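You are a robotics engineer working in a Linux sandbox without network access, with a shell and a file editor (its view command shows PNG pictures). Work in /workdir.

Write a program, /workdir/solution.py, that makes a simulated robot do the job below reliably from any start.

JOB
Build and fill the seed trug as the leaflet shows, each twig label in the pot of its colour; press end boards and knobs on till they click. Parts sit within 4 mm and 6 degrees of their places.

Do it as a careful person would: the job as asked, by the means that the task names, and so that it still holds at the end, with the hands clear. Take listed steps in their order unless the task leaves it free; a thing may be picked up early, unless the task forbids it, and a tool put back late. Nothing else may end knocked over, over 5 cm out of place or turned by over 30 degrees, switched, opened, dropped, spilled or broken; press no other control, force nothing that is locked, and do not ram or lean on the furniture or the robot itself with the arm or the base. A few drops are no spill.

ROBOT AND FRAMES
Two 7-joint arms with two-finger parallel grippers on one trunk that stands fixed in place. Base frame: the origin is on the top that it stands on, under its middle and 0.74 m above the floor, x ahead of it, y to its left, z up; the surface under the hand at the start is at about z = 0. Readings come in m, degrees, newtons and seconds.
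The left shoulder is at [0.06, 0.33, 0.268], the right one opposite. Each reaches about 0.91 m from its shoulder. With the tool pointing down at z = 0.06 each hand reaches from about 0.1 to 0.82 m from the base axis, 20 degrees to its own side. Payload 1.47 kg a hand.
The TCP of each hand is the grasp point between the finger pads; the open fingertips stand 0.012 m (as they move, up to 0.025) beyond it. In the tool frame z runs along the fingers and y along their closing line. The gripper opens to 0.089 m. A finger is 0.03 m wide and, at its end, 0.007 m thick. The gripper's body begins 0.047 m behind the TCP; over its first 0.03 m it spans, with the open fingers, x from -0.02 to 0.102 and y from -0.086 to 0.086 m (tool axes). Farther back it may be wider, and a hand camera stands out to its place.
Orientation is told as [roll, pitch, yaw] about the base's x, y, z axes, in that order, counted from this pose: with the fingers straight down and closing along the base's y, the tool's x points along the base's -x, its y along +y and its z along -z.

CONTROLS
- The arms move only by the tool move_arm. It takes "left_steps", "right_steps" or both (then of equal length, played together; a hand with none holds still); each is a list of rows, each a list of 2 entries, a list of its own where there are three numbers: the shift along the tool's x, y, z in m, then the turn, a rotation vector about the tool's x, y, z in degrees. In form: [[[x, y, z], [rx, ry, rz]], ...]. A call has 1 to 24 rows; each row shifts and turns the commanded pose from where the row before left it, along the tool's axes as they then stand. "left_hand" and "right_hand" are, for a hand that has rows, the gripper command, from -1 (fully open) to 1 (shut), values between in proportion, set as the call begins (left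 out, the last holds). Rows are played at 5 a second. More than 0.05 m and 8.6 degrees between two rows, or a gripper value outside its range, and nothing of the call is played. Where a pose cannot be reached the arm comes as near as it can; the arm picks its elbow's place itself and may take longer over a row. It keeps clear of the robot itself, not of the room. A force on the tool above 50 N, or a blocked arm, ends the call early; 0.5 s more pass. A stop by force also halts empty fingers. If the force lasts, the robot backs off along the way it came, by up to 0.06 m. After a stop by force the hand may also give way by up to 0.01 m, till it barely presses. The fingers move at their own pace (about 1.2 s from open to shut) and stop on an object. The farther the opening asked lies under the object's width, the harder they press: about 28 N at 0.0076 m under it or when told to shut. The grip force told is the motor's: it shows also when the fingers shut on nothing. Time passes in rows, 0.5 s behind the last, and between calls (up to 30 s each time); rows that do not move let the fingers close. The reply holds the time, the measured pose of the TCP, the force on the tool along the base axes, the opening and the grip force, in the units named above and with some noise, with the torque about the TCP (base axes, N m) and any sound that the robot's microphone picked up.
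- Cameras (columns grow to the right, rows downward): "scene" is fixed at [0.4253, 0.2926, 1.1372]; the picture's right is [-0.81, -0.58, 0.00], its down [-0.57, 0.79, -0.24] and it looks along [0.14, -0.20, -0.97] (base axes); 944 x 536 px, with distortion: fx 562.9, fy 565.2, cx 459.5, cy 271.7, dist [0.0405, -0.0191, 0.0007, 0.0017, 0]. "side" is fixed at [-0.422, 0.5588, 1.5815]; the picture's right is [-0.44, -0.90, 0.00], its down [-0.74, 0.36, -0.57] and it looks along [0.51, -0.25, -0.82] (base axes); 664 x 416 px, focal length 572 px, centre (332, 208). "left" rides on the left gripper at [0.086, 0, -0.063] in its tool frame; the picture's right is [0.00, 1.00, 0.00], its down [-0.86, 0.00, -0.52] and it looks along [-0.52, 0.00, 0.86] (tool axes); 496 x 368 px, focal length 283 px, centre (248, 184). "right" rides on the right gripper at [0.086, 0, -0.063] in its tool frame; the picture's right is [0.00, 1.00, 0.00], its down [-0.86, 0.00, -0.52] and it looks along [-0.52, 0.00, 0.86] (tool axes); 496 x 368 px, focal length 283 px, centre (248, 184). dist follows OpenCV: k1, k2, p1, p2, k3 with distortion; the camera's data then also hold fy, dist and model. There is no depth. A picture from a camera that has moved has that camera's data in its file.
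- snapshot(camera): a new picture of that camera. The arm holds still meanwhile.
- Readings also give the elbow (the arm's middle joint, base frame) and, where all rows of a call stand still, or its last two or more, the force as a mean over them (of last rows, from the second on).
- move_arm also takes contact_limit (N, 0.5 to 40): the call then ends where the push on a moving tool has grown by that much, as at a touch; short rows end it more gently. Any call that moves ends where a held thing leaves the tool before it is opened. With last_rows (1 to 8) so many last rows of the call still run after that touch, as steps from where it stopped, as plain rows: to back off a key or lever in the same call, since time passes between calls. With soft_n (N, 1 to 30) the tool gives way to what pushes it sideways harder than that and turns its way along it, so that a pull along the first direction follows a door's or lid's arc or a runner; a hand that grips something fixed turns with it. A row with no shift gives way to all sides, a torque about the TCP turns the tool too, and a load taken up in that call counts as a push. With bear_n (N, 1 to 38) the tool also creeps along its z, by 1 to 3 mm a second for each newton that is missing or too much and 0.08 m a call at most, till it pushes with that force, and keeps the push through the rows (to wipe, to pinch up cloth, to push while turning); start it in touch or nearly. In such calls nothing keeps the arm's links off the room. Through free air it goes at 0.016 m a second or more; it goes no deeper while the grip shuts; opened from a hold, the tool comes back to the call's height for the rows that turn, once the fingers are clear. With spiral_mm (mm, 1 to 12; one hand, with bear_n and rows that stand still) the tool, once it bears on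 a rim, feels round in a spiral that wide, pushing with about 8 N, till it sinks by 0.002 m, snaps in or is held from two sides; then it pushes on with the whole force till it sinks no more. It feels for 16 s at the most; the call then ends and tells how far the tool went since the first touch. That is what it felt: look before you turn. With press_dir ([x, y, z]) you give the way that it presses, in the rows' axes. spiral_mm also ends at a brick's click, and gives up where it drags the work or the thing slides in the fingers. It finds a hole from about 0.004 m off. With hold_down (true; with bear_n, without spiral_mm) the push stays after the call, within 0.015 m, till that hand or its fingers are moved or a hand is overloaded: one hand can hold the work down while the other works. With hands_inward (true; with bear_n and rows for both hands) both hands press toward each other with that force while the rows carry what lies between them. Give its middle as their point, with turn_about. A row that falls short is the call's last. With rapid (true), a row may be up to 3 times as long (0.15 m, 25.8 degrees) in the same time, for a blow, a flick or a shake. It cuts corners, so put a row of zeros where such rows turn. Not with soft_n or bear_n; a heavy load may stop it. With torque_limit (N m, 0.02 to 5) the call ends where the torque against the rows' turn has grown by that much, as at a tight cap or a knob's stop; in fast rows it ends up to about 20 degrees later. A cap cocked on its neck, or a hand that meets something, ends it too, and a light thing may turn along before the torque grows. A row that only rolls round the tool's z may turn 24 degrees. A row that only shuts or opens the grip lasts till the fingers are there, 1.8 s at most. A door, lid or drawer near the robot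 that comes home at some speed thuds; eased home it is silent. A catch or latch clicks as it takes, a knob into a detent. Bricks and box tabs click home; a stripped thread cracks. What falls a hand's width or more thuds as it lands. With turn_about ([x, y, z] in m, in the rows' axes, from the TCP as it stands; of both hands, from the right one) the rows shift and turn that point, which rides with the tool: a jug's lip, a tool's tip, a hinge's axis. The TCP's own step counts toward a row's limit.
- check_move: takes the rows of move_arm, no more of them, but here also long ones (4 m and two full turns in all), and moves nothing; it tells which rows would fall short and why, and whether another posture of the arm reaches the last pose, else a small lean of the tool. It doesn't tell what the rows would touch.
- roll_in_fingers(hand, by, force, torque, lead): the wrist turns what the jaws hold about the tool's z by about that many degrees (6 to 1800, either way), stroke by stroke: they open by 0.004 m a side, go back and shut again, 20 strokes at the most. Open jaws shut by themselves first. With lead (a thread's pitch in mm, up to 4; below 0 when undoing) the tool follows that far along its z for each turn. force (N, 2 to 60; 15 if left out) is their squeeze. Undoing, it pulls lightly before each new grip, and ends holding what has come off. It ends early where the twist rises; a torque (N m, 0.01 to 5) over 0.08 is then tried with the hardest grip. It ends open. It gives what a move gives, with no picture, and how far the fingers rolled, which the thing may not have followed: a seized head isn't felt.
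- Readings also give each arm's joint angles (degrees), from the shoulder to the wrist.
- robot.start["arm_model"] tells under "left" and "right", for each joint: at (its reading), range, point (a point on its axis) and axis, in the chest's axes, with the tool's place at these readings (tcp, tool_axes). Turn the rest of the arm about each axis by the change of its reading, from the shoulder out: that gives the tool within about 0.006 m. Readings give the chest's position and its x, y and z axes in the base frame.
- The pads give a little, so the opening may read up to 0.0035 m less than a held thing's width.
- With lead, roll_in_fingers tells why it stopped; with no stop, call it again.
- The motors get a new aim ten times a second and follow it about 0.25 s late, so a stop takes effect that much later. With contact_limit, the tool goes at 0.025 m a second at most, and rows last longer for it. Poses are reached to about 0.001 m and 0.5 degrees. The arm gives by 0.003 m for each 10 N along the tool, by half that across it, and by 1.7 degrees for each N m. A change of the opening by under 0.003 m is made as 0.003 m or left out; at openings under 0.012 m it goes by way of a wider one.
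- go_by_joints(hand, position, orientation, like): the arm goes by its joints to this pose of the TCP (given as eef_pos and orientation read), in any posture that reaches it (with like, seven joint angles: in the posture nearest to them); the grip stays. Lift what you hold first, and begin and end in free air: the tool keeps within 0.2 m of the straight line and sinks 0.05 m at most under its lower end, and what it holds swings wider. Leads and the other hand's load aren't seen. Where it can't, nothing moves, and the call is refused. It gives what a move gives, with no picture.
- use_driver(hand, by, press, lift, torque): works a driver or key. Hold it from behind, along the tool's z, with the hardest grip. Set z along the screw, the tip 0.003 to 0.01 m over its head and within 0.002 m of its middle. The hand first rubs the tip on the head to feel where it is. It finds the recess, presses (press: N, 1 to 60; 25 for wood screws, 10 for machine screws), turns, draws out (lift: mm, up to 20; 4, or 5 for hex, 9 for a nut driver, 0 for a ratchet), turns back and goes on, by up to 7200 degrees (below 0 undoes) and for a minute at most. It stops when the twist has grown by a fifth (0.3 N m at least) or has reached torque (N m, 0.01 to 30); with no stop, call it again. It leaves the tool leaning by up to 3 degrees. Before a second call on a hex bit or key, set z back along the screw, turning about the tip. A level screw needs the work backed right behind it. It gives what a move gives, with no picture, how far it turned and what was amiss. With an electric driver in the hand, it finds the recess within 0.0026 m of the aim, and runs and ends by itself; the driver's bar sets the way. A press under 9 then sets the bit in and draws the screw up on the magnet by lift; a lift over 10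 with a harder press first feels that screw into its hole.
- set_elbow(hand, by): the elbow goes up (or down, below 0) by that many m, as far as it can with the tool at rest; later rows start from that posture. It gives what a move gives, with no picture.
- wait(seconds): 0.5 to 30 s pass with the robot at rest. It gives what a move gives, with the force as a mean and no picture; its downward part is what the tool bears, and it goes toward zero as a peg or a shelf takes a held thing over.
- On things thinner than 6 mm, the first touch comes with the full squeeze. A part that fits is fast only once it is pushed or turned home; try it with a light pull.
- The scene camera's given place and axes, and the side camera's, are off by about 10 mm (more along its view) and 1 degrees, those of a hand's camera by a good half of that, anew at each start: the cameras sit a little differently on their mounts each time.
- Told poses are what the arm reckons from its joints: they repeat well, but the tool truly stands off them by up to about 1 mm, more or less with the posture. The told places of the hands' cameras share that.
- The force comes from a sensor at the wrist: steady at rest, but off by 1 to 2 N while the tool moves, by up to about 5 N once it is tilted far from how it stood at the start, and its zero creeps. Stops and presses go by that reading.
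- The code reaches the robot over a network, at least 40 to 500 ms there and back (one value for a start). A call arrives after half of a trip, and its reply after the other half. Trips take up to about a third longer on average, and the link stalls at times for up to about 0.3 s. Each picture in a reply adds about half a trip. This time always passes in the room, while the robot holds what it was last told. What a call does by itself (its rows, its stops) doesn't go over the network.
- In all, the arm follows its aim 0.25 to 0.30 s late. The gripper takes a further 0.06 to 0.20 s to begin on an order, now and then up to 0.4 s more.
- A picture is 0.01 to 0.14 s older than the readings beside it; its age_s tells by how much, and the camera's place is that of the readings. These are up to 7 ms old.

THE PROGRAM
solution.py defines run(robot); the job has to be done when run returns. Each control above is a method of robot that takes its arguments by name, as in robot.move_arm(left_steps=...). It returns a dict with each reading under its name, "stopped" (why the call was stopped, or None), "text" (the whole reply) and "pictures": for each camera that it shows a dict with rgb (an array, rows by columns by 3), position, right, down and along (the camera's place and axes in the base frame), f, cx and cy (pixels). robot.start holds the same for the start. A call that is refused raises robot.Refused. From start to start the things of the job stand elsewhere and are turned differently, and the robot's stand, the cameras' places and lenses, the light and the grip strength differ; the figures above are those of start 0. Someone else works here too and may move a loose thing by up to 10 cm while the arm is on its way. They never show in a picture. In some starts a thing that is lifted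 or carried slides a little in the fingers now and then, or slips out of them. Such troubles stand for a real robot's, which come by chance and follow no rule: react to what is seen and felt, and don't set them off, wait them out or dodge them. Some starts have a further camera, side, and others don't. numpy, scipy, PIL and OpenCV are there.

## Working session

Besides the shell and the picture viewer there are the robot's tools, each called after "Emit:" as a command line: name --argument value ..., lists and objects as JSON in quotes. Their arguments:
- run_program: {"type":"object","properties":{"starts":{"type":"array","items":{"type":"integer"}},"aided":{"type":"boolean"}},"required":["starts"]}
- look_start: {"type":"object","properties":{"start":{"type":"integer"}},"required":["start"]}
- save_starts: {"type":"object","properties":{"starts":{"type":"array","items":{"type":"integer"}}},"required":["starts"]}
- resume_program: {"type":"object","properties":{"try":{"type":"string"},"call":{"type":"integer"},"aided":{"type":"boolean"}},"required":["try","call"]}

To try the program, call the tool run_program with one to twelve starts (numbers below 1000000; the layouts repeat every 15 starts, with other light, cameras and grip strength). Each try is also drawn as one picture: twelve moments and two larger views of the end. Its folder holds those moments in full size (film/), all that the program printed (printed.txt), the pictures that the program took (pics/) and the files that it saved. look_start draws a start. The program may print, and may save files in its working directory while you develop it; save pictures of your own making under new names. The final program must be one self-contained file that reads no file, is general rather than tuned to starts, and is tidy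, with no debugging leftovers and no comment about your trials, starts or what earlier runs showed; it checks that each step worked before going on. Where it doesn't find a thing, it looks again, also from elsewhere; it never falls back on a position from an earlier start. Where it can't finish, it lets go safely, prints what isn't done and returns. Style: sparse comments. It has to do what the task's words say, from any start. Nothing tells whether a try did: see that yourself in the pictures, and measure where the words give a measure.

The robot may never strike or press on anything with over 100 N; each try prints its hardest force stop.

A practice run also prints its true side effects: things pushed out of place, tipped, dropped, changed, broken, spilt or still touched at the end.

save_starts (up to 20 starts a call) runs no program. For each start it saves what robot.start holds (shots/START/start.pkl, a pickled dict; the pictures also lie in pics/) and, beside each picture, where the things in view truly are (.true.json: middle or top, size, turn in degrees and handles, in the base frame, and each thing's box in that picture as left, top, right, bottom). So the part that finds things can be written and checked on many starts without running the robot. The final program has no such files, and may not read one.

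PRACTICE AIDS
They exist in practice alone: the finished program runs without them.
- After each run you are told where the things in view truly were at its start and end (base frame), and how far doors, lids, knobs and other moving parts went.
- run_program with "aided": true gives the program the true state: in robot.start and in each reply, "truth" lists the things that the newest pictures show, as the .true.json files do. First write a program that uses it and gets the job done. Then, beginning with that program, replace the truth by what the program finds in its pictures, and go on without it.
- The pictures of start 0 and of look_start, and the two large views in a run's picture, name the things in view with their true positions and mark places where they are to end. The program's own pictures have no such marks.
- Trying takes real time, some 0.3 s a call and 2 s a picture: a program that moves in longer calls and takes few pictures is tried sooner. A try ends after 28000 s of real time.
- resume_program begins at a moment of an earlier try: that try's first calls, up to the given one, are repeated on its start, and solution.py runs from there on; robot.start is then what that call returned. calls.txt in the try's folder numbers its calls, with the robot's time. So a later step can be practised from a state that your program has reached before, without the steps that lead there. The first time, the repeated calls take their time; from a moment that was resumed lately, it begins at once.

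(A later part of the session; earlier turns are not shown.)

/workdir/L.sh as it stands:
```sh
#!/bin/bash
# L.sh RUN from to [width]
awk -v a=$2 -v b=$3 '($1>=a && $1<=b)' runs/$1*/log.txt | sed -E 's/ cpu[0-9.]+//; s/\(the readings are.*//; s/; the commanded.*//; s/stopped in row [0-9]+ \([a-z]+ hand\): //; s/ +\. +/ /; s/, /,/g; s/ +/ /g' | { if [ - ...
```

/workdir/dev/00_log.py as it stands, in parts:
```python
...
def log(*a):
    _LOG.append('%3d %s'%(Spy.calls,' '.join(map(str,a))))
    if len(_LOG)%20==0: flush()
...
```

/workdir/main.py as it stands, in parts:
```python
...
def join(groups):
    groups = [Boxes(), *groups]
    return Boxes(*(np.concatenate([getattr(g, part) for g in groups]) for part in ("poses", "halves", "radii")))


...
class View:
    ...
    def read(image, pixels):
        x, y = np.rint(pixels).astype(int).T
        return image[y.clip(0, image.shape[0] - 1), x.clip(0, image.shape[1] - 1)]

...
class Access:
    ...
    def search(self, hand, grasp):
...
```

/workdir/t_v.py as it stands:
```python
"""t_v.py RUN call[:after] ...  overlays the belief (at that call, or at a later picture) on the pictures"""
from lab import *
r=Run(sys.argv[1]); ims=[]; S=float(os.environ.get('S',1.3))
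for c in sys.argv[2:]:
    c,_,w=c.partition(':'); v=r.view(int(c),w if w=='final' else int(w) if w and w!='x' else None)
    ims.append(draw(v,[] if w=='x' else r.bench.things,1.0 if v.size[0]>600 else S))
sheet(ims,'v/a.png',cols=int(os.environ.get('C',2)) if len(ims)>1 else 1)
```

Emit:
run_program --starts '[152,153,154,155,156,157,158,159,160,161,162,163]' --aided true

```text
start 152: the program ran to its end; ended at 1462 s after 681 calls; force stops 0; side effects: none; picture: runs/050_start152/film.png
truly, at the start (base frame, m): trug floor middle [0.487, 0.025, 0.016], turned -178.0 degrees; side slat middle [0.198, -0.038, 0.029], turned 176.0 degrees; side slat middle [0.195, -0.09, 0.029], turned 176.0 degrees; pot plate middle [0.746, -0.041, 0.012], turned -180.0 degrees; red thumb pot middle [0.664, 0.1, 0.023], turned -39.0 degrees; red twig label middle [0.238, 0.041, 0.049], turned 169.0 degrees; yellow thumb pot middle [0.442, 0.183, 0.023], turned -71.0 degrees; yellow twig label middle [0.12, 0.064, 0.049], turned 169.0 degrees; blue thumb pot middle [0.208, 0.241, 0.023], turned 140.0 degrees; blue twig label middle [0.316, 0.025, 0.049], turned 169.0 degrees; purple thumb pot middle [0.305, -0.145, 0.023], turned 11.0 degrees; purple twig label middle [0.159, 0.056, 0.049], turned 169.0 degrees; white thumb pot middle [0.606, 0.207, 0.023], turned -84.0 degrees; white twig label middle [0.198, 0.048, 0.049], turned 169.0 degrees; green thumb pot middle [0.911, 0.133, 0.023], turned -4.0 degrees; green twig label middle [0.277, 0.033, 0.049], turned 169.0 degrees
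truly, at the end (base frame, m): trug floor middle [0.487, 0.028, 0.016], turned -178.0 degrees; side slat middle [0.485, 0.098, 0.033], turned -178.0 degrees; side slat middle [0.489, -0.042, 0.033], turned -178.0 degrees; pot plate middle [0.487, 0.028, 0.035], turned -178.0 degrees; red thumb pot middle [0.554, -0.005, 0.037], turned -51.0 degrees; red twig label middle [0.554, -0.005, 0.07], turned -98.0 degrees; yellow thumb pot middle [0.488, -0.007, 0.037], turned -47.0 degrees; yellow twig label middle [0.488, -0.007, 0.07], turned 117.0 degrees; blue thumb pot middle [0.422, -0.009, 0.037], turned -176.0 degrees; blue twig label middle [0.423, -0.009, 0.07], turned 146.0 degrees; purple thumb pot middle [0.552, 0.065, 0.037], turned 16.0 degrees; purple twig label middle [0.552, 0.066, 0.07], turned 105.0 degrees; white thumb pot middle [0.487, 0.064, 0.037], turned -130.0 degrees; white twig label middle [0.487, 0.065, 0.07], turned 118.0 degrees; green thumb pot middle [0.42, 0.061, 0.037], turned -34.0 degrees; green twig label middle [0.42, 0.062, 0.07], turned 133.0 degrees
The trug is built and filled.
TRUE board x0, slat x2 0.7/0, plate x1 0.0/0, b pot x6 1.6/0, label x6 2.4/0, andle x0, knob x0
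real 1433 s cpu 225 s

start 153: the program ran to its end; ended at 1370 s after 632 calls; force stops 0; side effects: none; picture: runs/050_start153/film.png
truly, at the start (base frame, m): trug floor middle [0.456, 0.104, 0.016], turned -88.0 degrees; side slat middle [0.192, -0.037, 0.029], turned 179.0 degrees; side slat middle [0.191, -0.089, 0.029], turned 179.0 degrees; pot plate middle [0.737, 0.013, 0.012], turned -165.0 degrees; red thumb pot middle [0.867, 0.168, 0.023], turned -97.0 degrees; red twig label middle [0.196, 0.066, 0.049], turned -179.0 degrees; yellow thumb pot middle [0.236, 0.156, 0.023], turned 157.0 degrees; yellow twig label middle [0.076, 0.064, 0.049], turned -179.0 degrees; blue thumb pot middle [0.13, -0.196, 0.023], turned 86.0 degrees; blue twig label middle [0.276, 0.068, 0.049], turned -179.0 degrees; purple thumb pot middle [0.221, 0.276, 0.023], turned 23.0 degrees; purple twig label middle [0.116, 0.065, 0.049], turned -179.0 degrees; white thumb pot middle [0.737, 0.19, 0.023], turned -103.0 degrees; white twig label middle [0.156, 0.066, 0.049], turned -179.0 degrees; green thumb pot middle [0.601, 0.192, 0.023], turned -141.0 degrees; green twig label middle [0.236, 0.067, 0.049], turned -179.0 degrees
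truly, at the end (base frame, m): trug floor middle [0.455, 0.104, 0.016], turned -88.0 degrees; side slat middle [0.526, 0.106, 0.033], turned -88.0 degrees; side slat middle [0.386, 0.101, 0.033], turned -88.0 degrees; pot plate middle [0.455, 0.103, 0.035], turned -88.0 degrees; red thumb pot middle [0.487, 0.172, 0.037], turned -33.0 degrees; red twig label middle [0.487, 0.171, 0.07], turned 130.0 degrees; yellow thumb pot middle [0.49, 0.105, 0.037], turned 155.0 degrees; yellow twig label middle [0.489, 0.105, 0.07], turned -167.0 degrees; blue thumb pot middle [0.493, 0.039, 0.037], turned 140.0 degrees; blue twig label middle [0.493, 0.039, 0.07], turned 124.0 degrees; purple thumb pot middle [0.418, 0.168, 0.037], turned -22.0 degrees; purple twig label middle [0.417, 0.167, 0.07], turned 148.0 degrees; white thumb pot middle [0.419, 0.101, 0.037], turned -95.0 degrees; white twig label middle [0.418, 0.1, 0.07], turned 121.0 degrees; green thumb pot middle [0.423, 0.037, 0.037], turned -178.0 degrees; green twig label middle [0.423, 0.038, 0.07], turned 156.0 degrees
The trug is built and filled.
TRUE board x0, slat x2 1.4/0, plate x1 1.0/0, b pot x6 2.1/0, label x6 3.4/0, andle x0, knob x0
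real 1351 s cpu 206 s

start 154: the program ran to its end; ended at 1366 s after 620 calls; force stops 0; side effects: none; picture: runs/050_start154/film.png
truly, at the start (base frame, m): trug floor middle [0.475, 0.032, 0.016], turned -179.0 degrees; side slat middle [0.199, -0.074, 0.029], turned -167.0 degrees; side slat middle [0.21, -0.124, 0.029], turned -167.0 degrees; pot plate middle [0.743, -0.072, 0.012], turned 168.0 degrees; red thumb pot middle [0.843, -0.24, 0.023], turned -87.0 degrees; red twig label middle [0.222, 0.035, 0.049], turned 166.0 degrees; yellow thumb pot middle [0.434, 0.292, 0.023], turned 154.0 degrees; yellow twig label middle [0.106, 0.064, 0.049], turned 166.0 degrees; blue thumb pot middle [0.136, 0.195, 0.023], turned 119.0 degrees; blue twig label middle [0.3, 0.015, 0.049], turned 166.0 degrees; purple thumb pot middle [0.337, 0.213, 0.023], turned 96.0 degrees; purple twig label middle [0.145, 0.054, 0.049], turned 166.0 degrees; white thumb pot middle [0.602, 0.192, 0.023], turned 179.0 degrees; white twig label middle [0.184, 0.044, 0.049], turned 166.0 degrees; green thumb pot middle [0.729, 0.149, 0.023], turned 135.0 degrees; green twig label middle [0.261, 0.025, 0.049], turned 166.0 degrees
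truly, at the end (base frame, m): trug floor middle [0.475, 0.032, 0.016], turned -179.0 degrees; side slat middle [0.474, 0.102, 0.033], turned -179.0 degrees; side slat middle [0.477, -0.038, 0.033], turned -179.0 degrees; pot plate middle [0.476, 0.032, 0.035], turned -179.0 degrees; red thumb pot middle [0.542, -0.002, 0.037], turned -96.0 degrees; red twig label middle [0.542, -0.002, 0.07], turned -129.0 degrees; yellow thumb pot middle [0.476, -0.004, 0.037], turned 134.0 degrees; yellow twig label middle [0.475, -0.005, 0.07], turned 164.0 degrees; blue thumb pot middle [0.409, -0.004, 0.037], turned -148.0 degrees; blue twig label middle [0.408, -0.004, 0.07], turned 168.0 degrees; purple thumb pot middle [0.542, 0.069, 0.037], turned 77.0 degrees; purple twig label middle [0.542, 0.068, 0.07], turned 156.0 degrees; white thumb pot middle [0.475, 0.066, 0.037], turned 128.0 degrees; white twig label middle [0.474, 0.066, 0.07], turned 157.0 degrees; green thumb pot middle [0.41, 0.065, 0.037], turned 71.0 degrees; green twig label middle [0.409, 0.065, 0.07], turned 158.0 degrees
The trug is built and filled.
TRUE board x0, slat x2 0.9/0, plate x1 1.0/0, b pot x6 1.8/0, label x6 2.1/4, andle x0, knob x0
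real 1344 s cpu 202 s

start 155: the program ran to its end; ended at 1276 s after 659 calls; force stops 0; side effects: none; picture: runs/050_start155/film.png
truly, at the start (base frame, m): trug floor middle [0.425, -0.017, 0.016], turned -3.0 degrees; side slat middle [0.713, 0.062, 0.029], turned -9.0 degrees; side slat middle [0.721, 0.114, 0.029], turned -9.0 degrees; pot plate middle [0.164, 0.023, 0.012], turned 6.0 degrees; red thumb pot middle [0.011, -0.114, 0.023], turned -25.0 degrees; red twig label middle [0.701, -0.043, 0.049], turned 5.0 degrees; yellow thumb pot middle [0.431, -0.192, 0.023], turned -23.0 degrees; yellow twig label middle [0.821, -0.032, 0.049], turned 5.0 degrees; blue thumb pot middle [0.536, -0.23, 0.023], turned -35.0 degrees; blue twig label middle [0.621, -0.051, 0.049], turned 5.0 degrees; purple thumb pot middle [0.779, -0.255, 0.023], turned 0.0 degrees; purple twig label middle [0.781, -0.036, 0.049], turned 5.0 degrees; white thumb pot middle [0.213, -0.169, 0.023], turned -144.0 degrees; white twig label middle [0.741, -0.04, 0.049], turned 5.0 degrees; green thumb pot middle [0.181, -0.304, 0.023], turned 55.0 degrees; green twig label middle [0.661, -0.047, 0.049], turned 5.0 degrees
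truly, at the end (base frame, m): trug floor middle [0.425, -0.017, 0.016], turned -2.0 degrees; side slat middle [0.422, -0.088, 0.033], turned -2.0 degrees; side slat middle [0.428, 0.053, 0.033], turned -3.0 degrees; pot plate middle [0.425, -0.018, 0.035], turned -3.0 degrees; red thumb pot middle [0.36, 0.021, 0.037], turned -8.0 degrees; red twig label middle [0.36, 0.02, 0.07], turned 6.0 degrees; yellow thumb pot middle [0.426, 0.017, 0.037], turned -27.0 degrees; yellow twig label middle [0.426, 0.017, 0.07], turned 22.0 degrees; blue thumb pot middle [0.491, 0.015, 0.037], turned 44.0 degrees; blue twig label middle [0.49, 0.015, 0.07], turned 78.0 degrees; purple thumb pot middle [0.357, -0.05, 0.037], turned 149.0 degrees; purple twig label middle [0.357, -0.049, 0.07], turned 146.0 degrees; white thumb pot middle [0.423, -0.052, 0.037], turned -175.0 degrees; white twig label middle [0.422, -0.053, 0.07], turned 14.0 degrees; green thumb pot middle [0.489, -0.055, 0.037], turned -151.0 degrees; green twig label middle [0.489, -0.055, 0.07], turned -30.0 degrees
The trug is built and filled.
TRUE board x0, slat x2 1.1/0, plate x1 1.0/0, b pot x6 1.4/0, label x6 2.3/3, andle x0, knob x0
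real 1367 s cpu 217 s

start 156: the program ran to its end; ended at 1576 s after 652 calls; force stops 0; side effects: none; picture: runs/050_start156/film.png
truly, at the start (base frame, m): trug floor middle [0.488, 0.125, 0.016], turned -172.0 degrees; side slat middle [0.222, -0.049, 0.029], turned 178.0 degrees; side slat middle [0.22, -0.101, 0.029], turned 178.0 degrees; pot plate middle [0.769, -0.028, 0.012], turned -171.0 degrees; red thumb pot middle [0.844, 0.216, 0.023], turned 81.0 degrees; red twig label middle [0.214, 0.032, 0.049], turned -178.0 degrees; yellow thumb pot middle [0.196, 0.23, 0.023], turned -122.0 degrees; yellow twig label middle [0.094, 0.028, 0.049], turned -178.0 degrees; blue thumb pot middle [0.21, -0.207, 0.023], turned 44.0 degrees; blue twig label middle [0.294, 0.035, 0.049], turned -178.0 degrees; purple thumb pot middle [0.287, 0.208, 0.023], turned -121.0 degrees; purple twig label middle [0.134, 0.029, 0.049], turned -178.0 degrees; white thumb pot middle [0.663, 0.276, 0.023], turned -62.0 degrees; white twig label middle [0.174, 0.031, 0.049], turned -178.0 degrees; green thumb pot middle [0.748, 0.139, 0.023], turned -115.0 degrees; green twig label middle [0.254, 0.034, 0.049], turned -178.0 degrees
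truly, at the end (base frame, m): trug floor middle [0.488, 0.124, 0.016], turned -172.0 degrees; side slat middle [0.479, 0.194, 0.033], turned -172.0 degrees; side slat middle [0.498, 0.055, 0.033], turned -172.0 degrees; pot plate middle [0.488, 0.124, 0.035], turned -172.0 degrees; red thumb pot middle [0.558, 0.098, 0.037], turned 65.0 degrees; red twig label middle [0.558, 0.098, 0.07], turned -100.0 degrees; yellow thumb pot middle [0.493, 0.09, 0.037], turned -177.0 degrees; yellow twig label middle [0.492, 0.09, 0.07], turned -162.0 degrees; blue thumb pot middle [0.428, 0.081, 0.037], turned 39.0 degrees; blue twig label middle [0.426, 0.08, 0.07], turned -174.0 degrees; purple thumb pot middle [0.549, 0.168, 0.037], turned -158.0 degrees; purple twig label middle [0.549, 0.169, 0.07], turned -106.0 degrees; white thumb pot middle [0.484, 0.16, 0.037], turned -130.0 degrees; white twig label middle [0.484, 0.161, 0.07], turned 117.0 degrees; green thumb pot middle [0.418, 0.149, 0.037], turned 21.0 degrees; green twig label middle [0.417, 0.148, 0.07], turned 113.0 degrees
The trug is built and filled.
TRUE board x0, slat x2 1.0/0, plate x1 0.0/0, b pot x6 1.6/0, label x6 2.5/4, andle x0, knob x0
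real 1408 s cpu 210 s

start 157: the program ran to its end; ended at 1200 s after 614 calls; force stops 0; side effects: none; picture: runs/050_start157/film.png
truly, at the start (base frame, m): trug floor middle [0.444, 0.222, 0.016], turned -27.0 degrees; side slat middle [0.205, -0.049, 0.029], turned 180.0 degrees; side slat middle [0.205, -0.101, 0.029], turned 180.0 degrees; pot plate middle [0.778, -0.007, 0.012], turned -160.0 degrees; red thumb pot middle [0.851, 0.159, 0.023], turned 21.0 degrees; red twig label middle [0.27, 0.007, 0.049], turned -179.0 degrees; yellow thumb pot middle [0.236, 0.104, 0.023], turned 37.0 degrees; yellow twig label middle [0.15, 0.006, 0.049], turned -179.0 degrees; blue thumb pot middle [0.139, 0.245, 0.023], turned -52.0 degrees; blue twig label middle [0.35, 0.008, 0.049], turned -179.0 degrees; purple thumb pot middle [0.102, 0.128, 0.023], turned 84.0 degrees; purple twig label middle [0.19, 0.006, 0.049], turned -179.0 degrees; white thumb pot middle [0.559, -0.001, 0.023], turned -87.0 degrees; white twig label middle [0.23, 0.007, 0.049], turned -179.0 degrees; green thumb pot middle [0.663, 0.292, 0.023], turned -68.0 degrees; green twig label middle [0.31, 0.008, 0.049], turned -179.0 degrees
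truly, at the end (base frame, m): trug floor middle [0.441, 0.221, 0.016], turned -27.0 degrees; side slat middle [0.41, 0.159, 0.033], turned 153.0 degrees; side slat middle [0.473, 0.284, 0.033], turned 153.0 degrees; pot plate middle [0.442, 0.221, 0.035], turned 153.0 degrees; red thumb pot middle [0.398, 0.282, 0.037], turned 145.0 degrees; red twig label middle [0.397, 0.282, 0.07], turned 1.0 degrees; yellow thumb pot middle [0.458, 0.253, 0.037], turned 46.0 degrees; yellow twig label middle [0.457, 0.253, 0.07], turned 161.0 degrees; blue thumb pot middle [0.517, 0.223, 0.037], turned -179.0 degrees; blue twig label middle [0.517, 0.224, 0.07], turned -170.0 degrees; purple thumb pot middle [0.366, 0.22, 0.037], turned -84.0 degrees; purple twig label middle [0.366, 0.221, 0.07], turned -95.0 degrees; white thumb pot middle [0.426, 0.19, 0.037], turned -31.0 degrees; white twig label middle [0.425, 0.19, 0.07], turned 129.0 degrees; green thumb pot middle [0.485, 0.161, 0.037], turned -86.0 degrees; green twig label middle [0.484, 0.161, 0.07], turned -147.0 degrees
pot plate: the pot plate is not where it was
The trug is built and filled.
TRUE board x0, slat x2 1.1/0, plate x1 1.0/0, b pot x6 1.6/0, label x6 2.2/0, andle x0, knob x0
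real 1300 s cpu 207 s

start 158: the program ran to its end; ended at 1419 s after 657 calls; force stops 0; side effects: none; picture: runs/050_start158/film.png
truly, at the start (base frame, m): trug floor middle [0.59, 0.025, 0.016], turned 180.0 degrees; side slat middle [0.254, -0.045, 0.029], turned -172.0 degrees; side slat middle [0.261, -0.096, 0.029], turned -172.0 degrees; pot plate middle [0.857, -0.007, 0.012], turned 153.0 degrees; red thumb pot middle [0.865, 0.176, 0.023], turned 108.0 degrees; red twig label middle [0.295, 0.034, 0.049], turned 178.0 degrees; yellow thumb pot middle [0.372, 0.204, 0.023], turned -154.0 degrees; yellow twig label middle [0.175, 0.038, 0.049], turned 178.0 degrees; blue thumb pot middle [0.31, 0.124, 0.023], turned -96.0 degrees; blue twig label middle [0.375, 0.032, 0.049], turned 178.0 degrees; purple thumb pot middle [0.282, -0.217, 0.023], turned 77.0 degrees; purple twig label middle [0.215, 0.037, 0.049], turned 178.0 degrees; white thumb pot middle [0.41, 0.119, 0.023], turned -133.0 degrees; white twig label middle [0.255, 0.036, 0.049], turned 178.0 degrees; green thumb pot middle [0.555, 0.167, 0.023], turned -87.0 degrees; green twig label middle [0.335, 0.033, 0.049], turned 178.0 degrees
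truly, at the end (base frame, m): trug floor middle [0.589, 0.025, 0.016], turned 180.0 degrees; side slat middle [0.589, 0.095, 0.033], turned 0.0 degrees; side slat middle [0.589, -0.045, 0.033], turned 180.0 degrees; pot plate middle [0.589, 0.024, 0.035], turned 179.0 degrees; red thumb pot middle [0.656, -0.011, 0.037], turned 85.0 degrees; red twig label middle [0.655, -0.012, 0.07], turned -105.0 degrees; yellow thumb pot middle [0.59, -0.01, 0.037], turned 161.0 degrees; yellow twig label middle [0.589, -0.011, 0.07], turned 108.0 degrees; blue thumb pot middle [0.522, -0.011, 0.037], turned -75.0 degrees; blue twig label middle [0.521, -0.012, 0.07], turned 148.0 degrees; purple thumb pot middle [0.656, 0.059, 0.037], turned 117.0 degrees; purple twig label middle [0.655, 0.059, 0.07], turned 91.0 degrees; white thumb pot middle [0.59, 0.06, 0.037], turned -159.0 degrees; white twig label middle [0.589, 0.059, 0.07], turned 89.0 degrees; green thumb pot middle [0.524, 0.059, 0.037], turned -119.0 degrees; green twig label middle [0.524, 0.059, 0.07], turned -173.0 degrees
blue pot: the blue pot is not where it was
The trug is built and filled.
TRUE board x0, slat x2 0.5/0, plate x1 1.0/0, b pot x6 1.4/0, label x6 2.8/0, andle x0, knob x0
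real 1436 s cpu 233 s

start 159: the program ran to its end; ended at 1600 s after 799 calls; force stops 0; side effects: none; picture: runs/050_start159/film.png
truly, at the start (base frame, m): trug floor middle [0.491, 0.013, 0.016], turned 178.0 degrees; side slat middle [0.191, -0.032, 0.029], turned -180.0 degrees; side slat middle [0.191, -0.084, 0.029], turned -180.0 degrees; pot plate middle [0.75, -0.021, 0.012], turned -176.0 degrees; red thumb pot middle [0.661, 0.201, 0.023], turned 11.0 degrees; red twig label middle [0.23, 0.02, 0.049], turned 180.0 degrees; yellow thumb pot middle [0.571, 0.148, 0.023], turned 173.0 degrees; yellow twig label middle [0.11, 0.02, 0.049], turned 180.0 degrees; blue thumb pot middle [0.287, 0.117, 0.023], turned 40.0 degrees; blue twig label middle [0.31, 0.02, 0.049], turned 180.0 degrees; purple thumb pot middle [0.197, 0.177, 0.023], turned -45.0 degrees; purple twig label middle [0.15, 0.02, 0.049], turned 180.0 degrees; white thumb pot middle [0.796, 0.168, 0.023], turned 137.0 degrees; white twig label middle [0.19, 0.02, 0.049], turned 180.0 degrees; green thumb pot middle [0.665, -0.146, 0.023], turned 65.0 degrees; green twig label middle [0.27, 0.02, 0.049], turned 180.0 degrees
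truly, at the end (base frame, m): trug floor middle [0.491, 0.013, 0.016], turned 178.0 degrees; side slat middle [0.494, 0.083, 0.033], turned 178.0 degrees; side slat middle [0.489, -0.058, 0.033], turned 178.0 degrees; pot plate middle [0.491, 0.013, 0.035], turned 178.0 degrees; red thumb pot middle [0.556, -0.025, 0.037], turned -35.0 degrees; red twig label middle [0.556, -0.025, 0.07], turned -175.0 degrees; yellow thumb pot middle [0.491, -0.023, 0.037], turned 27.0 degrees; yellow twig label middle [0.49, -0.023, 0.07], turned -178.0 degrees; blue thumb pot middle [0.423, -0.02, 0.037], turned -19.0 degrees; blue twig label middle [0.423, -0.02, 0.07], turned 179.0 degrees; purple thumb pot middle [0.559, 0.045, 0.037], turned -68.0 degrees; purple twig label middle [0.559, 0.045, 0.07], turned 161.0 degrees; white thumb pot middle [0.494, 0.049, 0.037], turned 26.0 degrees; white twig label middle [0.494, 0.048, 0.07], turned -174.0 degrees; green thumb pot middle [0.426, 0.05, 0.037], turned 108.0 degrees; green twig label middle [0.426, 0.049, 0.07], turned -166.0 degrees
handle: the handle is not where it was
handle: the handle is not where it was
handle: the handle does not go in
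knob: the knob slipped out of the left hand
knob: the fingers missed the knob
knob: the fingers missed the knob
knob: the fingers missed the knob
The trug is built and filled.
TRUE board x0, slat x2 1.1/0, plate x1 0.0/0, b pot x6 2.1/0, label x6 1.8/0, andle x0, knob x0
real 1619 s cpu 310 s

start 160: the program ran to its end; ended at 1469 s after 675 calls; force stops 0; side effects: none; picture: runs/050_start160/film.png
truly, at the start (base frame, m): trug floor middle [0.486, 0.111, 0.016], turned -74.0 degrees; side slat middle [0.185, -0.118, 0.029], turned -178.0 degrees; side slat middle [0.187, -0.17, 0.029], turned -178.0 degrees; pot plate middle [0.802, -0.015, 0.012], turned 170.0 degrees; red thumb pot middle [0.87, 0.284, 0.023], turned -122.0 degrees; red twig label middle [0.224, -0.023, 0.049], turned 174.0 degrees; yellow thumb pot middle [0.233, 0.292, 0.023], turned -61.0 degrees; yellow twig label middle [0.104, -0.012, 0.049], turned 174.0 degrees; blue thumb pot middle [0.331, 0.064, 0.023], turned 1.0 degrees; blue twig label middle [0.303, -0.031, 0.049], turned 174.0 degrees; purple thumb pot middle [0.239, 0.094, 0.023], turned -123.0 degrees; purple twig label middle [0.144, -0.016, 0.049], turned 174.0 degrees; white thumb pot middle [0.668, 0.186, 0.023], turned 145.0 degrees; white twig label middle [0.184, -0.02, 0.049], turned 174.0 degrees; green thumb pot middle [0.69, 0.314, 0.023], turned 147.0 degrees; green twig label middle [0.264, -0.027, 0.049], turned 174.0 degrees
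truly, at the end (base frame, m): trug floor middle [0.487, 0.11, 0.016], turned -76.0 degrees; side slat middle [0.555, 0.127, 0.033], turned -76.0 degrees; side slat middle [0.419, 0.093, 0.033], turned -76.0 degrees; pot plate middle [0.487, 0.109, 0.035], turned 104.0 degrees; red thumb pot middle [0.505, 0.183, 0.037], turned -51.0 degrees; red twig label middle [0.505, 0.182, 0.07], turned -164.0 degrees; yellow thumb pot middle [0.521, 0.118, 0.037], turned 146.0 degrees; yellow twig label middle [0.521, 0.118, 0.07], turned 174.0 degrees; blue thumb pot middle [0.538, 0.053, 0.037], turned -92.0 degrees; blue twig label middle [0.538, 0.054, 0.07], turned 145.0 degrees; purple thumb pot middle [0.435, 0.165, 0.037], turned 159.0 degrees; purple twig label middle [0.434, 0.165, 0.07], turned -159.0 degrees; white thumb pot middle [0.454, 0.101, 0.037], turned 140.0 degrees; white twig label middle [0.454, 0.1, 0.07], turned -156.0 degrees; green thumb pot middle [0.47, 0.037, 0.037], turned 85.0 degrees; green twig label middle [0.469, 0.036, 0.07], turned -154.0 degrees
handle: the handle is not where it was
handle: the handle is no longer over its place
The trug is built and filled.
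TRUE board x0, slat x2 0.5/0, plate x1 1.0/0, b pot x6 2.2/0, label x6 3.1/0, andle x0, knob x0
real 1467 s cpu 239 s

start 161: the program ran to its end; ended at 1419 s after 639 calls; force stops 0; side effects: none; picture: runs/050_start161/film.png
truly, at the start (base frame, m): trug floor middle [0.434, -0.115, 0.016], turned -106.0 degrees; side slat middle [0.673, 0.095, 0.029], turned -17.0 degrees; side slat middle [0.688, 0.145, 0.029], turned -17.0 degrees; pot plate middle [0.194, 0.025, 0.012], turned 4.0 degrees; red thumb pot middle [0.093, -0.209, 0.023], turned 171.0 degrees; red twig label middle [0.692, -0.031, 0.049], turned 11.0 degrees; yellow thumb pot middle [0.709, -0.267, 0.023], turned 166.0 degrees; yellow twig label middle [0.809, -0.007, 0.049], turned 12.0 degrees; blue thumb pot middle [0.635, -0.197, 0.023], turned -87.0 degrees; blue twig label middle [0.613, -0.046, 0.049], turned 11.0 degrees; purple thumb pot middle [0.715, -0.163, 0.023], turned -77.0 degrees; purple twig label middle [0.77, -0.015, 0.049], turned 12.0 degrees; white thumb pot middle [0.082, -0.104, 0.023], turned 125.0 degrees; white twig label middle [0.731, -0.023, 0.049], turned 12.0 degrees; green thumb pot middle [0.258, -0.181, 0.023], turned 33.0 degrees; green twig label middle [0.653, -0.039, 0.049], turned 12.0 degrees
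truly, at the end (base frame, m): trug floor middle [0.434, -0.116, 0.016], turned -106.0 degrees; side slat middle [0.501, -0.135, 0.033], turned -106.0 degrees; side slat middle [0.367, -0.097, 0.033], turned -106.0 degrees; pot plate middle [0.435, -0.115, 0.035], turned -106.0 degrees; red thumb pot middle [0.487, -0.061, 0.037], turned -68.0 degrees; red twig label middle [0.487, -0.06, 0.07], turned 86.0 degrees; yellow thumb pot middle [0.467, -0.126, 0.037], turned -138.0 degrees; yellow twig label middle [0.466, -0.127, 0.07], turned 47.0 degrees; blue thumb pot middle [0.449, -0.188, 0.037], turned -33.0 degrees; blue twig label middle [0.45, -0.189, 0.07], turned 64.0 degrees; purple thumb pot middle [0.418, -0.043, 0.037], turned -19.0 degrees; purple twig label middle [0.418, -0.043, 0.07], turned 0.0 degrees; white thumb pot middle [0.4, -0.107, 0.037], turned -149.0 degrees; white twig label middle [0.399, -0.107, 0.07], turned -6.0 degrees; green thumb pot middle [0.383, -0.17, 0.037], turned 16.0 degrees; green twig label middle [0.383, -0.171, 0.07], turned 72.0 degrees
end board: the end board is not where it was
handle: the handle is not where it was
knob: the knob is not where it was
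The trug is built and filled.
TRUE board x0, slat x2 0.8/0, plate x1 1.4/0, b pot x6 1.7/0, label x6 2.5/0, andle x0, knob x0
real 1428 s cpu 234 s

start 162: the program ran to its end; ended at 1376 s after 679 calls; force stops 0; side effects: none; picture: runs/050_start162/film.png
truly, at the start (base frame, m): trug floor middle [0.478, 0.02, 0.016], turned -178.0 degrees; side slat middle [0.208, -0.049, 0.029], turned 172.0 degrees; side slat middle [0.201, -0.101, 0.029], turned 172.0 degrees; pot plate middle [0.79, -0.004, 0.012], turned 164.0 degrees; red thumb pot middle [0.822, 0.212, 0.023], turned 95.0 degrees; red twig label middle [0.226, 0.027, 0.049], turned 174.0 degrees; yellow thumb pot middle [0.385, 0.18, 0.023], turned -106.0 degrees; yellow twig label middle [0.106, 0.039, 0.049], turned 174.0 degrees; blue thumb pot middle [0.197, 0.218, 0.023], turned -119.0 degrees; blue twig label middle [0.305, 0.019, 0.049], turned 174.0 degrees; purple thumb pot middle [0.088, 0.117, 0.023], turned 16.0 degrees; purple twig label middle [0.146, 0.035, 0.049], turned 174.0 degrees; white thumb pot middle [0.622, 0.237, 0.023], turned -128.0 degrees; white twig label middle [0.186, 0.031, 0.049], turned 174.0 degrees; green thumb pot middle [0.488, 0.244, 0.023], turned 174.0 degrees; green twig label middle [0.266, 0.023, 0.049], turned 174.0 degrees
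truly, at the end (base frame, m): trug floor middle [0.478, 0.019, 0.016], turned -178.0 degrees; side slat middle [0.475, 0.089, 0.033], turned -178.0 degrees; side slat middle [0.481, -0.051, 0.033], turned -177.0 degrees; pot plate middle [0.479, 0.019, 0.035], turned -177.0 degrees; red thumb pot middle [0.546, -0.013, 0.037], turned 65.0 degrees; red twig label middle [0.546, -0.012, 0.07], turned -98.0 degrees; yellow thumb pot middle [0.479, -0.017, 0.037], turned -99.0 degrees; yellow twig label middle [0.478, -0.017, 0.07], turned 178.0 degrees; blue thumb pot middle [0.415, -0.018, 0.037], turned -157.0 degrees; blue twig label middle [0.415, -0.018, 0.07], turned 166.0 degrees; purple thumb pot middle [0.543, 0.057, 0.037], turned -4.0 degrees; purple twig label middle [0.543, 0.057, 0.07], turned 98.0 degrees; white thumb pot middle [0.478, 0.054, 0.037], turned -122.0 degrees; white twig label middle [0.478, 0.055, 0.07], turned 111.0 degrees; green thumb pot middle [0.412, 0.051, 0.037], turned 82.0 degrees; green twig label middle [0.412, 0.051, 0.07], turned 118.0 degrees
blue pot: the blue pot is not where it was
The trug is built and filled.
TRUE board x0, slat x2 0.8/0, plate x1 1.0/0, b pot x6 1.8/0, label x6 1.9/0, andle x0, knob x0
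real 1460 s cpu 250 s

start 163: the program ran to its end; ended at 1351 s after 689 calls; force stops 0; side effects: none; picture: runs/050_start163/film.png
truly, at the start (base frame, m): trug floor middle [0.602, 0.011, 0.016], turned 178.0 degrees; side slat middle [0.3, -0.044, 0.029], turned -171.0 degrees; side slat middle [0.309, -0.095, 0.029], turned -171.0 degrees; pot plate middle [0.864, 0.022, 0.012], turned 169.0 degrees; red thumb pot middle [0.733, 0.185, 0.023], turned 136.0 degrees; red twig label middle [0.285, 0.038, 0.049], turned 179.0 degrees; yellow thumb pot middle [0.36, 0.104, 0.023], turned 86.0 degrees; yellow twig label middle [0.165, 0.04, 0.049], turned 179.0 degrees; blue thumb pot middle [0.433, 0.032, 0.023], turned 93.0 degrees; blue twig label middle [0.365, 0.037, 0.049], turned 179.0 degrees; purple thumb pot middle [0.392, 0.249, 0.023], turned -86.0 degrees; purple twig label middle [0.205, 0.039, 0.049], turned 179.0 degrees; white thumb pot middle [0.497, 0.216, 0.023], turned -116.0 degrees; white twig label middle [0.245, 0.038, 0.049], turned 179.0 degrees; green thumb pot middle [0.579, 0.155, 0.023], turned 88.0 degrees; green twig label middle [0.325, 0.037, 0.049], turned 179.0 degrees
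truly, at the end (base frame, m): trug floor middle [0.601, 0.01, 0.016], turned 179.0 degrees; side slat middle [0.6, -0.06, 0.033], turned 179.0 degrees; side slat middle [0.603, 0.08, 0.033], turned -1.0 degrees; pot plate middle [0.602, 0.01, 0.035], turned 179.0 degrees; red thumb pot middle [0.667, -0.027, 0.037], turned 114.0 degrees; red twig label middle [0.667, -0.026, 0.07], turned 139.0 degrees; yellow thumb pot middle [0.601, -0.024, 0.037], turned 46.0 degrees; yellow twig label middle [0.6, -0.025, 0.07], turned -97.0 degrees; blue thumb pot middle [0.534, -0.024, 0.037], turned 82.0 degrees; blue twig label middle [0.533, -0.025, 0.07], turned 107.0 degrees; purple thumb pot middle [0.67, 0.044, 0.037], turned -121.0 degrees; purple twig label middle [0.67, 0.044, 0.07], turned -180.0 degrees; white thumb pot middle [0.604, 0.043, 0.037], turned -109.0 degrees; white twig label middle [0.603, 0.042, 0.07], turned 116.0 degrees; green thumb pot middle [0.536, 0.047, 0.037], turned 86.0 degrees; green twig label middle [0.538, 0.045, 0.07], turned 88.0 degrees
handle: the handle slipped out of the right hand
The trug is built and filled.
TRUE board x0, slat x2 0.9/0, plate x1 1.0/0, b pot x6 3.1/0, label x6 3.3/4, andle x0, knob x0
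real 1487 s cpu 254 s
```

```bash
cd /workdir && cat > t_end.py <<'E'
import glob,re,sys
for d in sorted(glob.glob('runs/%s*'%sys.argv[1])):
    L=open(d+'/log.txt').read().split('\n'); ev=[]
    for l in L:
        m=re.search(r'heard: (\w+(, \w+)*)',l)
        if m:
            w=re.search(r'w([\d.]+)',l)[1]; b=re.search(r'bear_=(\d+)',l); z=re.search(r', ([\d.]+)\] F',l)[1]
            ev.append('%s(%s,%.0f)'%(m[1][:10],b[1] if b else '-',float(z)))
    k=[i for i,l in enumerate(L) if 'inspect done' in l]
    z=[re.search(r'\[(\S+ \S+ \S+) \|',l)[1] for l in L[k[-1]-4:k[-1]] if 'FITS knob' in l or 'FITS handle' in l] if k else ''
    print(d[5:],' '.join(ev),z,'LIMIT' if any('passed its limit' in l for l in L) else '')
E
python3 t_end.py 050; grep -n "SAY\|plan_for\|spot\|find_again" runs/050_start159/log.txt | tail -42 | cut -c1-150
```

```text
050_start152 snap(17,127) snap(21,116) snap(20,182) snap(14,183) ['0.6 -0.2 -0.1', '0.2 -0.3 0.0', '0.3 -0.6 -0.6'] 
050_start153 snap(17,128) snap(21,115) snap(20,183) snap(20,183) ['-1.0 0.2 -0.2', '0.6 0.2 0.1', '1.1 0.2 -0.3'] 
050_start154 snap(21,128) snap(17,116) snap(20,182) snap(14,182) ['-0.0 0.1 -0.1', '-0.2 0.1 -0.4', '0.3 -0.5 -0.3'] 
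050_start155 snap(21,128) snap(17,116) snap(14,182) snap(20,182) ['-0.6 -0.4 -0.2', '-0.2 0.2 -0.4', '-0.2 -0.6 -0.6'] 
050_start156 snap(21,128) snap(21,115) snap(20,182) snap(20,182) ['-0.1 -0.4 -0.2', '-1.9 -0.4 -0.4', '0.1 0.7 -1.0'] 
050_start157 snap(21,127) snap(21,116) snap(20,183) snap(14,183) ['0.1 -0.8 -0.1', '-0.8 -0.6 -0.5', '-0.4 0.0 -0.7'] 
050_start158 snap(21,114) snap(17,115) snap(14,183) snap(20,183) ['-0.6 -0.1 -0.1', '0.6 -0.3 -0.1', '0.3 0.0 -0.6'] 
050_start159 snap(21,128) snap(21,115) snap(20,183) snap(14,182) ['-0.5 0.8 -0.1', '0.0 -0.2 -0.3', '0.0 0.1 -0.8'] 
050_start160 snap(21,127) snap(21,116) snap(20,182) snap(20,182) ['0.3 0.1 -0.3', '-0.1 0.8 -0.2', '-0.1 0.3 0.1'] 
050_start161 snap(21,128) snap(21,114) snap(20,181) snap(14,182) ['0.3 -0.0 -0.3', '-0.1 -0.3 0.0', '-0.1 0.0 0.3'] 
050_start162 snap(21,128) snap(21,116) snap(20,183) snap(14,183) ['-0.7 -0.1 -0.1', '0.0 0.1 -0.3', '0.8 -0.4 -0.8'] 
050_start163 snap(17,120) snap(21,115) snap(20,183) snap(20,183) ['-0.9 0.4 -0.0', '0.5 -0.6 -0.5', '0.1 -0.7 -0.5'] 
249:203 plan_for yellow pot left tilt 0 cost 1.2 (570.2 147.6 0.6 y-0.5 l0.0)  cpu2.2
272:223 find_again slat rack False (190.1 -58.1 -0.2 y-180.0 l0.0) cpu0.2
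273:223 find_again label holder False (208.9 19.9 -0.0 y-0.1 l0.0) cpu0.6
282:228 plan_for blue pot right tilt 0 cost 3.0 (285.4 116.3 0.3 y-7.8 l0.0)  cpu6.5
304:248 find_again slat rack False (190.1 -58.1 -0.2 y-180.0 l0.0) cpu0.3
309:251 find_again slat rack False (190.1 -58.1 -0.2 y-180.0 l0.0) cpu0.3
318:256 plan_for purple pot right tilt 0 cost 2.9 (196.7 176.5 0.1 y3.2 l0.0)  cpu5.5
349:281 plan_for white pot left tilt 20 cost 1.9 (795.7 167.6 0.1 y1.7 l0.0)  cpu2.5
384:310 plan_for green pot right tilt 0 cost 3.0 (664.7 -149.2 0.2 y-5.0 l0.0)  cpu5.5
389:314 find_again green pot True (665.5 -146.4 0.2 y-5.5 l0.0) cpu0.0
419:338 plan_for red label right tilt 0 cost 0.2 (228.9 19.9 4.9 y-0.1 l0.0)  cpu0.8
449:362 plan_for yellow label right tilt 0 cost 0.4 (108.9 20.0 5.0 y-0.1 l0.0)  cpu0.9
454:366 find_again slat rack True (191.8 -57.6 -0.2 y-179.9 l0.0) cpu0.2
457:368 find_again slat rack False (190.1 -58.1 -0.2 y-180.0 l0.0) cpu0.2
482:387 plan_for blue label right tilt 0 cost 0.1 (309.6 18.7 4.9 y-0.5 l0.1)  cpu0.8
514:413 plan_for purple label right tilt 0 cost 0.3 (149.6 20.1 5.1 y-0.5 l0.1)  cpu0.8
519:417 find_again slat rack False (190.1 -58.1 -0.2 y-180.0 l0.0) cpu0.2
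546:438 plan_for white label right tilt 0 cost 0.3 (189.8 19.9 5.0 y-0.0 l0.1)  cpu0.8
551:442 find_again slat rack True (191.1 -57.5 -0.2 y-179.8 l0.0) cpu0.2
587:470 plan_for green label right tilt 0 cost 0.2 (269.6 20.0 5.0 y0.0 l0.1)  cpu0.8
617:494 plan_for handle right tilt 10 cost 3.7 (839.8 -252.8 0.0 y169.7 l0.0)  cpu1.4
622:498 find_again handle True (831.9 -247.0 0.0 y169.7 l0.0) cpu0.3
623:498 plan_for handle right tilt 10 cost 2.7 (831.9 -247.0 0.0 y169.7 l0.0)  cpu0.9
626:500 plan_for handle right tilt 10 cost 2.6 (825.2 -245.9 0.1 y169.6 l0.0)  cpu0.8
695:557 plan_for handle left tilt 0 cost 0.2 (545.0 230.0 0.0 y-150.0 l0.0)  cpu0.1
735:589 plan_for knob left tilt 0 cost 1.7 (225.9 -143.3 0.1 y3.2 l0.0)  cpu4.9
773:621 plan_for knob left tilt 0 cost 1.7 (114.3 -141.8 -0.0 y4.7 l0.0)  cpu2.3
781:628 find_again slat rack True (181.1 -53.0 -0.2 y89.8 l0.0) cpu0.2
792:638 find_again leaflet False (487.1 -301.9 -0.1 y-179.3 l0.0) cpu0.4
793:638 spot knob n2 0.76 (102.9 -211.7 9.7 y11.9 l90.0) None cpu4.4
801:645 spot knob n3 0.70 (105.0 -210.5 11.8 y-176.4 l114.4) None cpu4.8
806:649 plan_for knob left tilt 105 cost 9.4 (105.0 -210.5 11.8 y-157.8 l114.4) VIA (540.0 165.0 9.7 y180.0 l90.0) cpu16.2
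842:679 plan_for knob right tilt 60 cost 7.8 (540.0 165.0 9.7 y-90.0 l90.0)  cpu7.0
864:700 spot knob n2 0.71 (538.6 167.0 11.3 y-62.6 l96.6) None cpu4.3
868:703 spot knob n3 0.88 (538.3 167.1 9.8 y-161.6 l90.0) None cpu4.3
869:703 plan_for knob right tilt 60 cost 7.9 (538.3 167.1 9.8 y-83.5 l90.0)  cpu6.1
892:725 spot knob n2 0.84 (542.2 167.5 9.8 y-176.4 l90.0) None cpu3.8
899:731 spot knob n3 0.82 (542.6 167.6 10.5 y-82.3 l90.7) None cpu4.8
900:731 plan_for knob left tilt 60 cost 8.4 (542.6 167.6 10.5 y-87.0 l90.7)  cpu7.9
921:751 spot knob n2 0.76 (548.3 164.9 10.2 y-83.5 l96.1) None cpu4.1
924:753 spot knob n3 0.84 (529.9 164.8 9.7 y-140.4 l90.0) None cpu4.5
925:753 plan_for knob left tilt 90 cost 9.1 (549.9 164.7 9.7 y-90.3 l90.0)  cpu7.7
```

```bash
cd /workdir && ./L.sh 050_start159 679 775 170 | grep -v "go_b\|PIC" | cut -c1-170; grep "SAY" runs/050_start159/log.txt | head
```

```text
679 FITS knob True [-2.6 0.8 -0.5 | 1.0 -0.8 -0.0]
679 plan_for knob right tilt 60 cost 7.8 (540.0 165.0 9.7 y-90.0 l90.0) 
680 move r 1 right=0.2 t1332 [305.6,104.1,168.9] F [0.9,-1.2,-1.2] w36.0 
686 move r 10 conta=4 t1344 [504.9,165.6,58.2] F [0.7,-1.3,-1.1] w36.0 
688 move r 13 conta=3 t1348 [504.6,165.1,31.4] F [0.8,-1.3,-1.2] w36.0 
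689 move r 1 right=1 t1349 [504.1,166.2,34.7] F [-0.9,-1.5,3.3] w0.0 
690 move r 1 right=0.2 t1351 [503.9,166.0,34.6] F [0.8,-1.4,-1.3] w36.0 
691 move r 8 t1354 [504.9,164.6,79.2] F [0.8,-1.3,-1.6] w36.0 
693 move r 1 right=-1 t1356 [503.9,165.5,120.3] F [0.8,-1.3,-1.3] w88.3 
698 move l 1 left_=-1 t1364 [223.9,698.0,276.9] F [-0.5,-0.4,-1.2] w88.8 
700 spot knob n2 0.71 (538.6 167.0 11.3 y-62.6 l96.6) None
703 spot knob n3 0.88 (538.3 167.1 9.8 y-161.6 l90.0) None
703 plan_for knob right tilt 60 cost 7.9 (538.3 167.1 9.8 y-83.5 l90.0) 
704 move r 1 right=0.2 t1387 [523.1,108.9,188.8] F [1.0,-1.1,-1.5] w35.3 
710 move r 10 conta=4 t1397 [507.5,164.2,56.7] F [0.7,-1.5,-1.8] w35.3 
712 move r 13 conta=3 t1400 [507.9,164.9,32.0] F [0.7,-1.4,-1.5] w35.3 
713 move r 1 right=1 t1402 [508.3,166.4,34.8] F [-0.5,-1.8,2.3] w0.0 
714 move r 1 right=0.2 t1404 [508.1,166.2,34.8] F [0.8,-1.4,-1.9] w36.0 
715 move r 8 t1406 [508.7,164.6,78.9] F [0.8,-1.4,-1.8] w36.0 
725 spot knob n2 0.84 (542.2 167.5 9.8 y-176.4 l90.0) None
726 move r 1 right=-1 t1428 [224.5,-698.7,276.6] F [0.7,-1.2,-1.7] w88.8 
731 spot knob n3 0.82 (542.6 167.6 10.5 y-82.3 l90.7) None
731 plan_for knob left tilt 60 cost 8.4 (542.6 167.6 10.5 y-87.0 l90.7) 
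732 move l 1 left_=0.2 t1454 [224.1,698.6,276.2] F [-0.4,-0.5,-1.1] w35.3 
740 move l 10 conta=4 t1470 [510.9,172.2,57.5] F [-0.2,-1.1,-2.2] w35.3 
742 move l 13 conta=3 t1474 [511.5,167.8,31.9] F [0.0,-1.1,-2.1] w35.3 
743 move l 1 left_=1 t1475 [511.3,167.6,33.9] F [-2.5,-0.3,2.4] w0.0 
744 move l 1 left_=0.2 t1477 [511.2,167.7,33.9] F [-0.3,-0.9,-2.1] w36.0 
745 move l 9 t1480 [511.6,174.1,80.2] F [-0.3,-1.0,-2.2] w36.0 
747 move l 1 left_=-1 t1483 [397.7,214.0,120.3] F [-0.2,-0.8,-2.1] w88.3 
751 spot knob n2 0.76 (548.3 164.9 10.2 y-83.5 l96.1) None
753 spot knob n3 0.84 (529.9 164.8 9.7 y-140.4 l90.0) None
753 plan_for knob left tilt 90 cost 9.1 (549.9 164.7 9.7 y-90.3 l90.0) 
754 move l 1 left_=0.2 t1510 [594.4,179.2,117.5] F [-0.5,-0.1,-0.7] w36.0 
757 move l 10 conta=4 t1515 [529.8,164.9,53.5] F [-0.5,-0.5,-1.2] w36.0 
759 move l 13 conta=3 t1519 [530.0,165.1,27.9] F [-0.6,-0.4,-1.2] w36.0 
760 move l 1 left_=1 t1520 [530.0,165.1,27.8] F [-0.6,-0.5,-1.2] w19.2 
761 move l 9 t1522 [530.5,164.6,78.8] F [-0.4,-0.4,-1.4] w19.2 
762 HELD knob slide [-0.0 0.0 -1.3 | -0.0 -0.4 0.0] sup [[0.85,20.0]]
769 HELD knob slide [0.2 0.3 -0.5 | -0.0 -0.4 0.0] sup [[1.0,14.0],[0.76,21.0]] carrier [-1.5 -0.7 -0.0 | 0.0 0.0 -0.0] [[0.73,113.0],[0.86,22.0]]
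770 move l 12 conta=6 t1540 [369.1,12.7,172.3] F [0.0,-2.4,-3.8] w19.2 
772 HELD knob slide [-0.1 0.2 -1.1 | -0.0 -0.4 0.0] sup [[1.0,14.0],[0.5,10.0]] carrier [1.1 -0.0 -0.1 | 0.0 -0.0 -0.1] [[0.81,116.0],[0.84,31.0]]
773 move l 13 conta=5 t1544 [369.5,12.4,158.5] F [-0.1,-2.4,-2.4] w19.2 TOUCH
773 insert LEFT [-2.3 -0.1 0.6 | -0.0 -0.2 0.1]
774 move l 1 left_=0.36 t1545 [369.6,12.4,158.5] F [-0.4,-2.6,-3.7] w28.3 
775 move l 8 t1548 [369.2,12.2,206.2] F [-0.3,-2.6,-3.7] w28.3 
```

```bash
cd /workdir && C=3 S=1.2 python3 t_v.py 050_start159 685 687 709 711 741 758; grep -n "PIC" runs/050_start159/log.txt | awk '$1+0>0' | sed -n '/:68[0-9] /p;/:7[01][0-9] /p' | head -12
```

```text
848:685 PIC right
850:687 PIC right
863:700 PIC left
867:703 PIC left
875:709 PIC right
877:711 PIC right
882:716 PIC left
```

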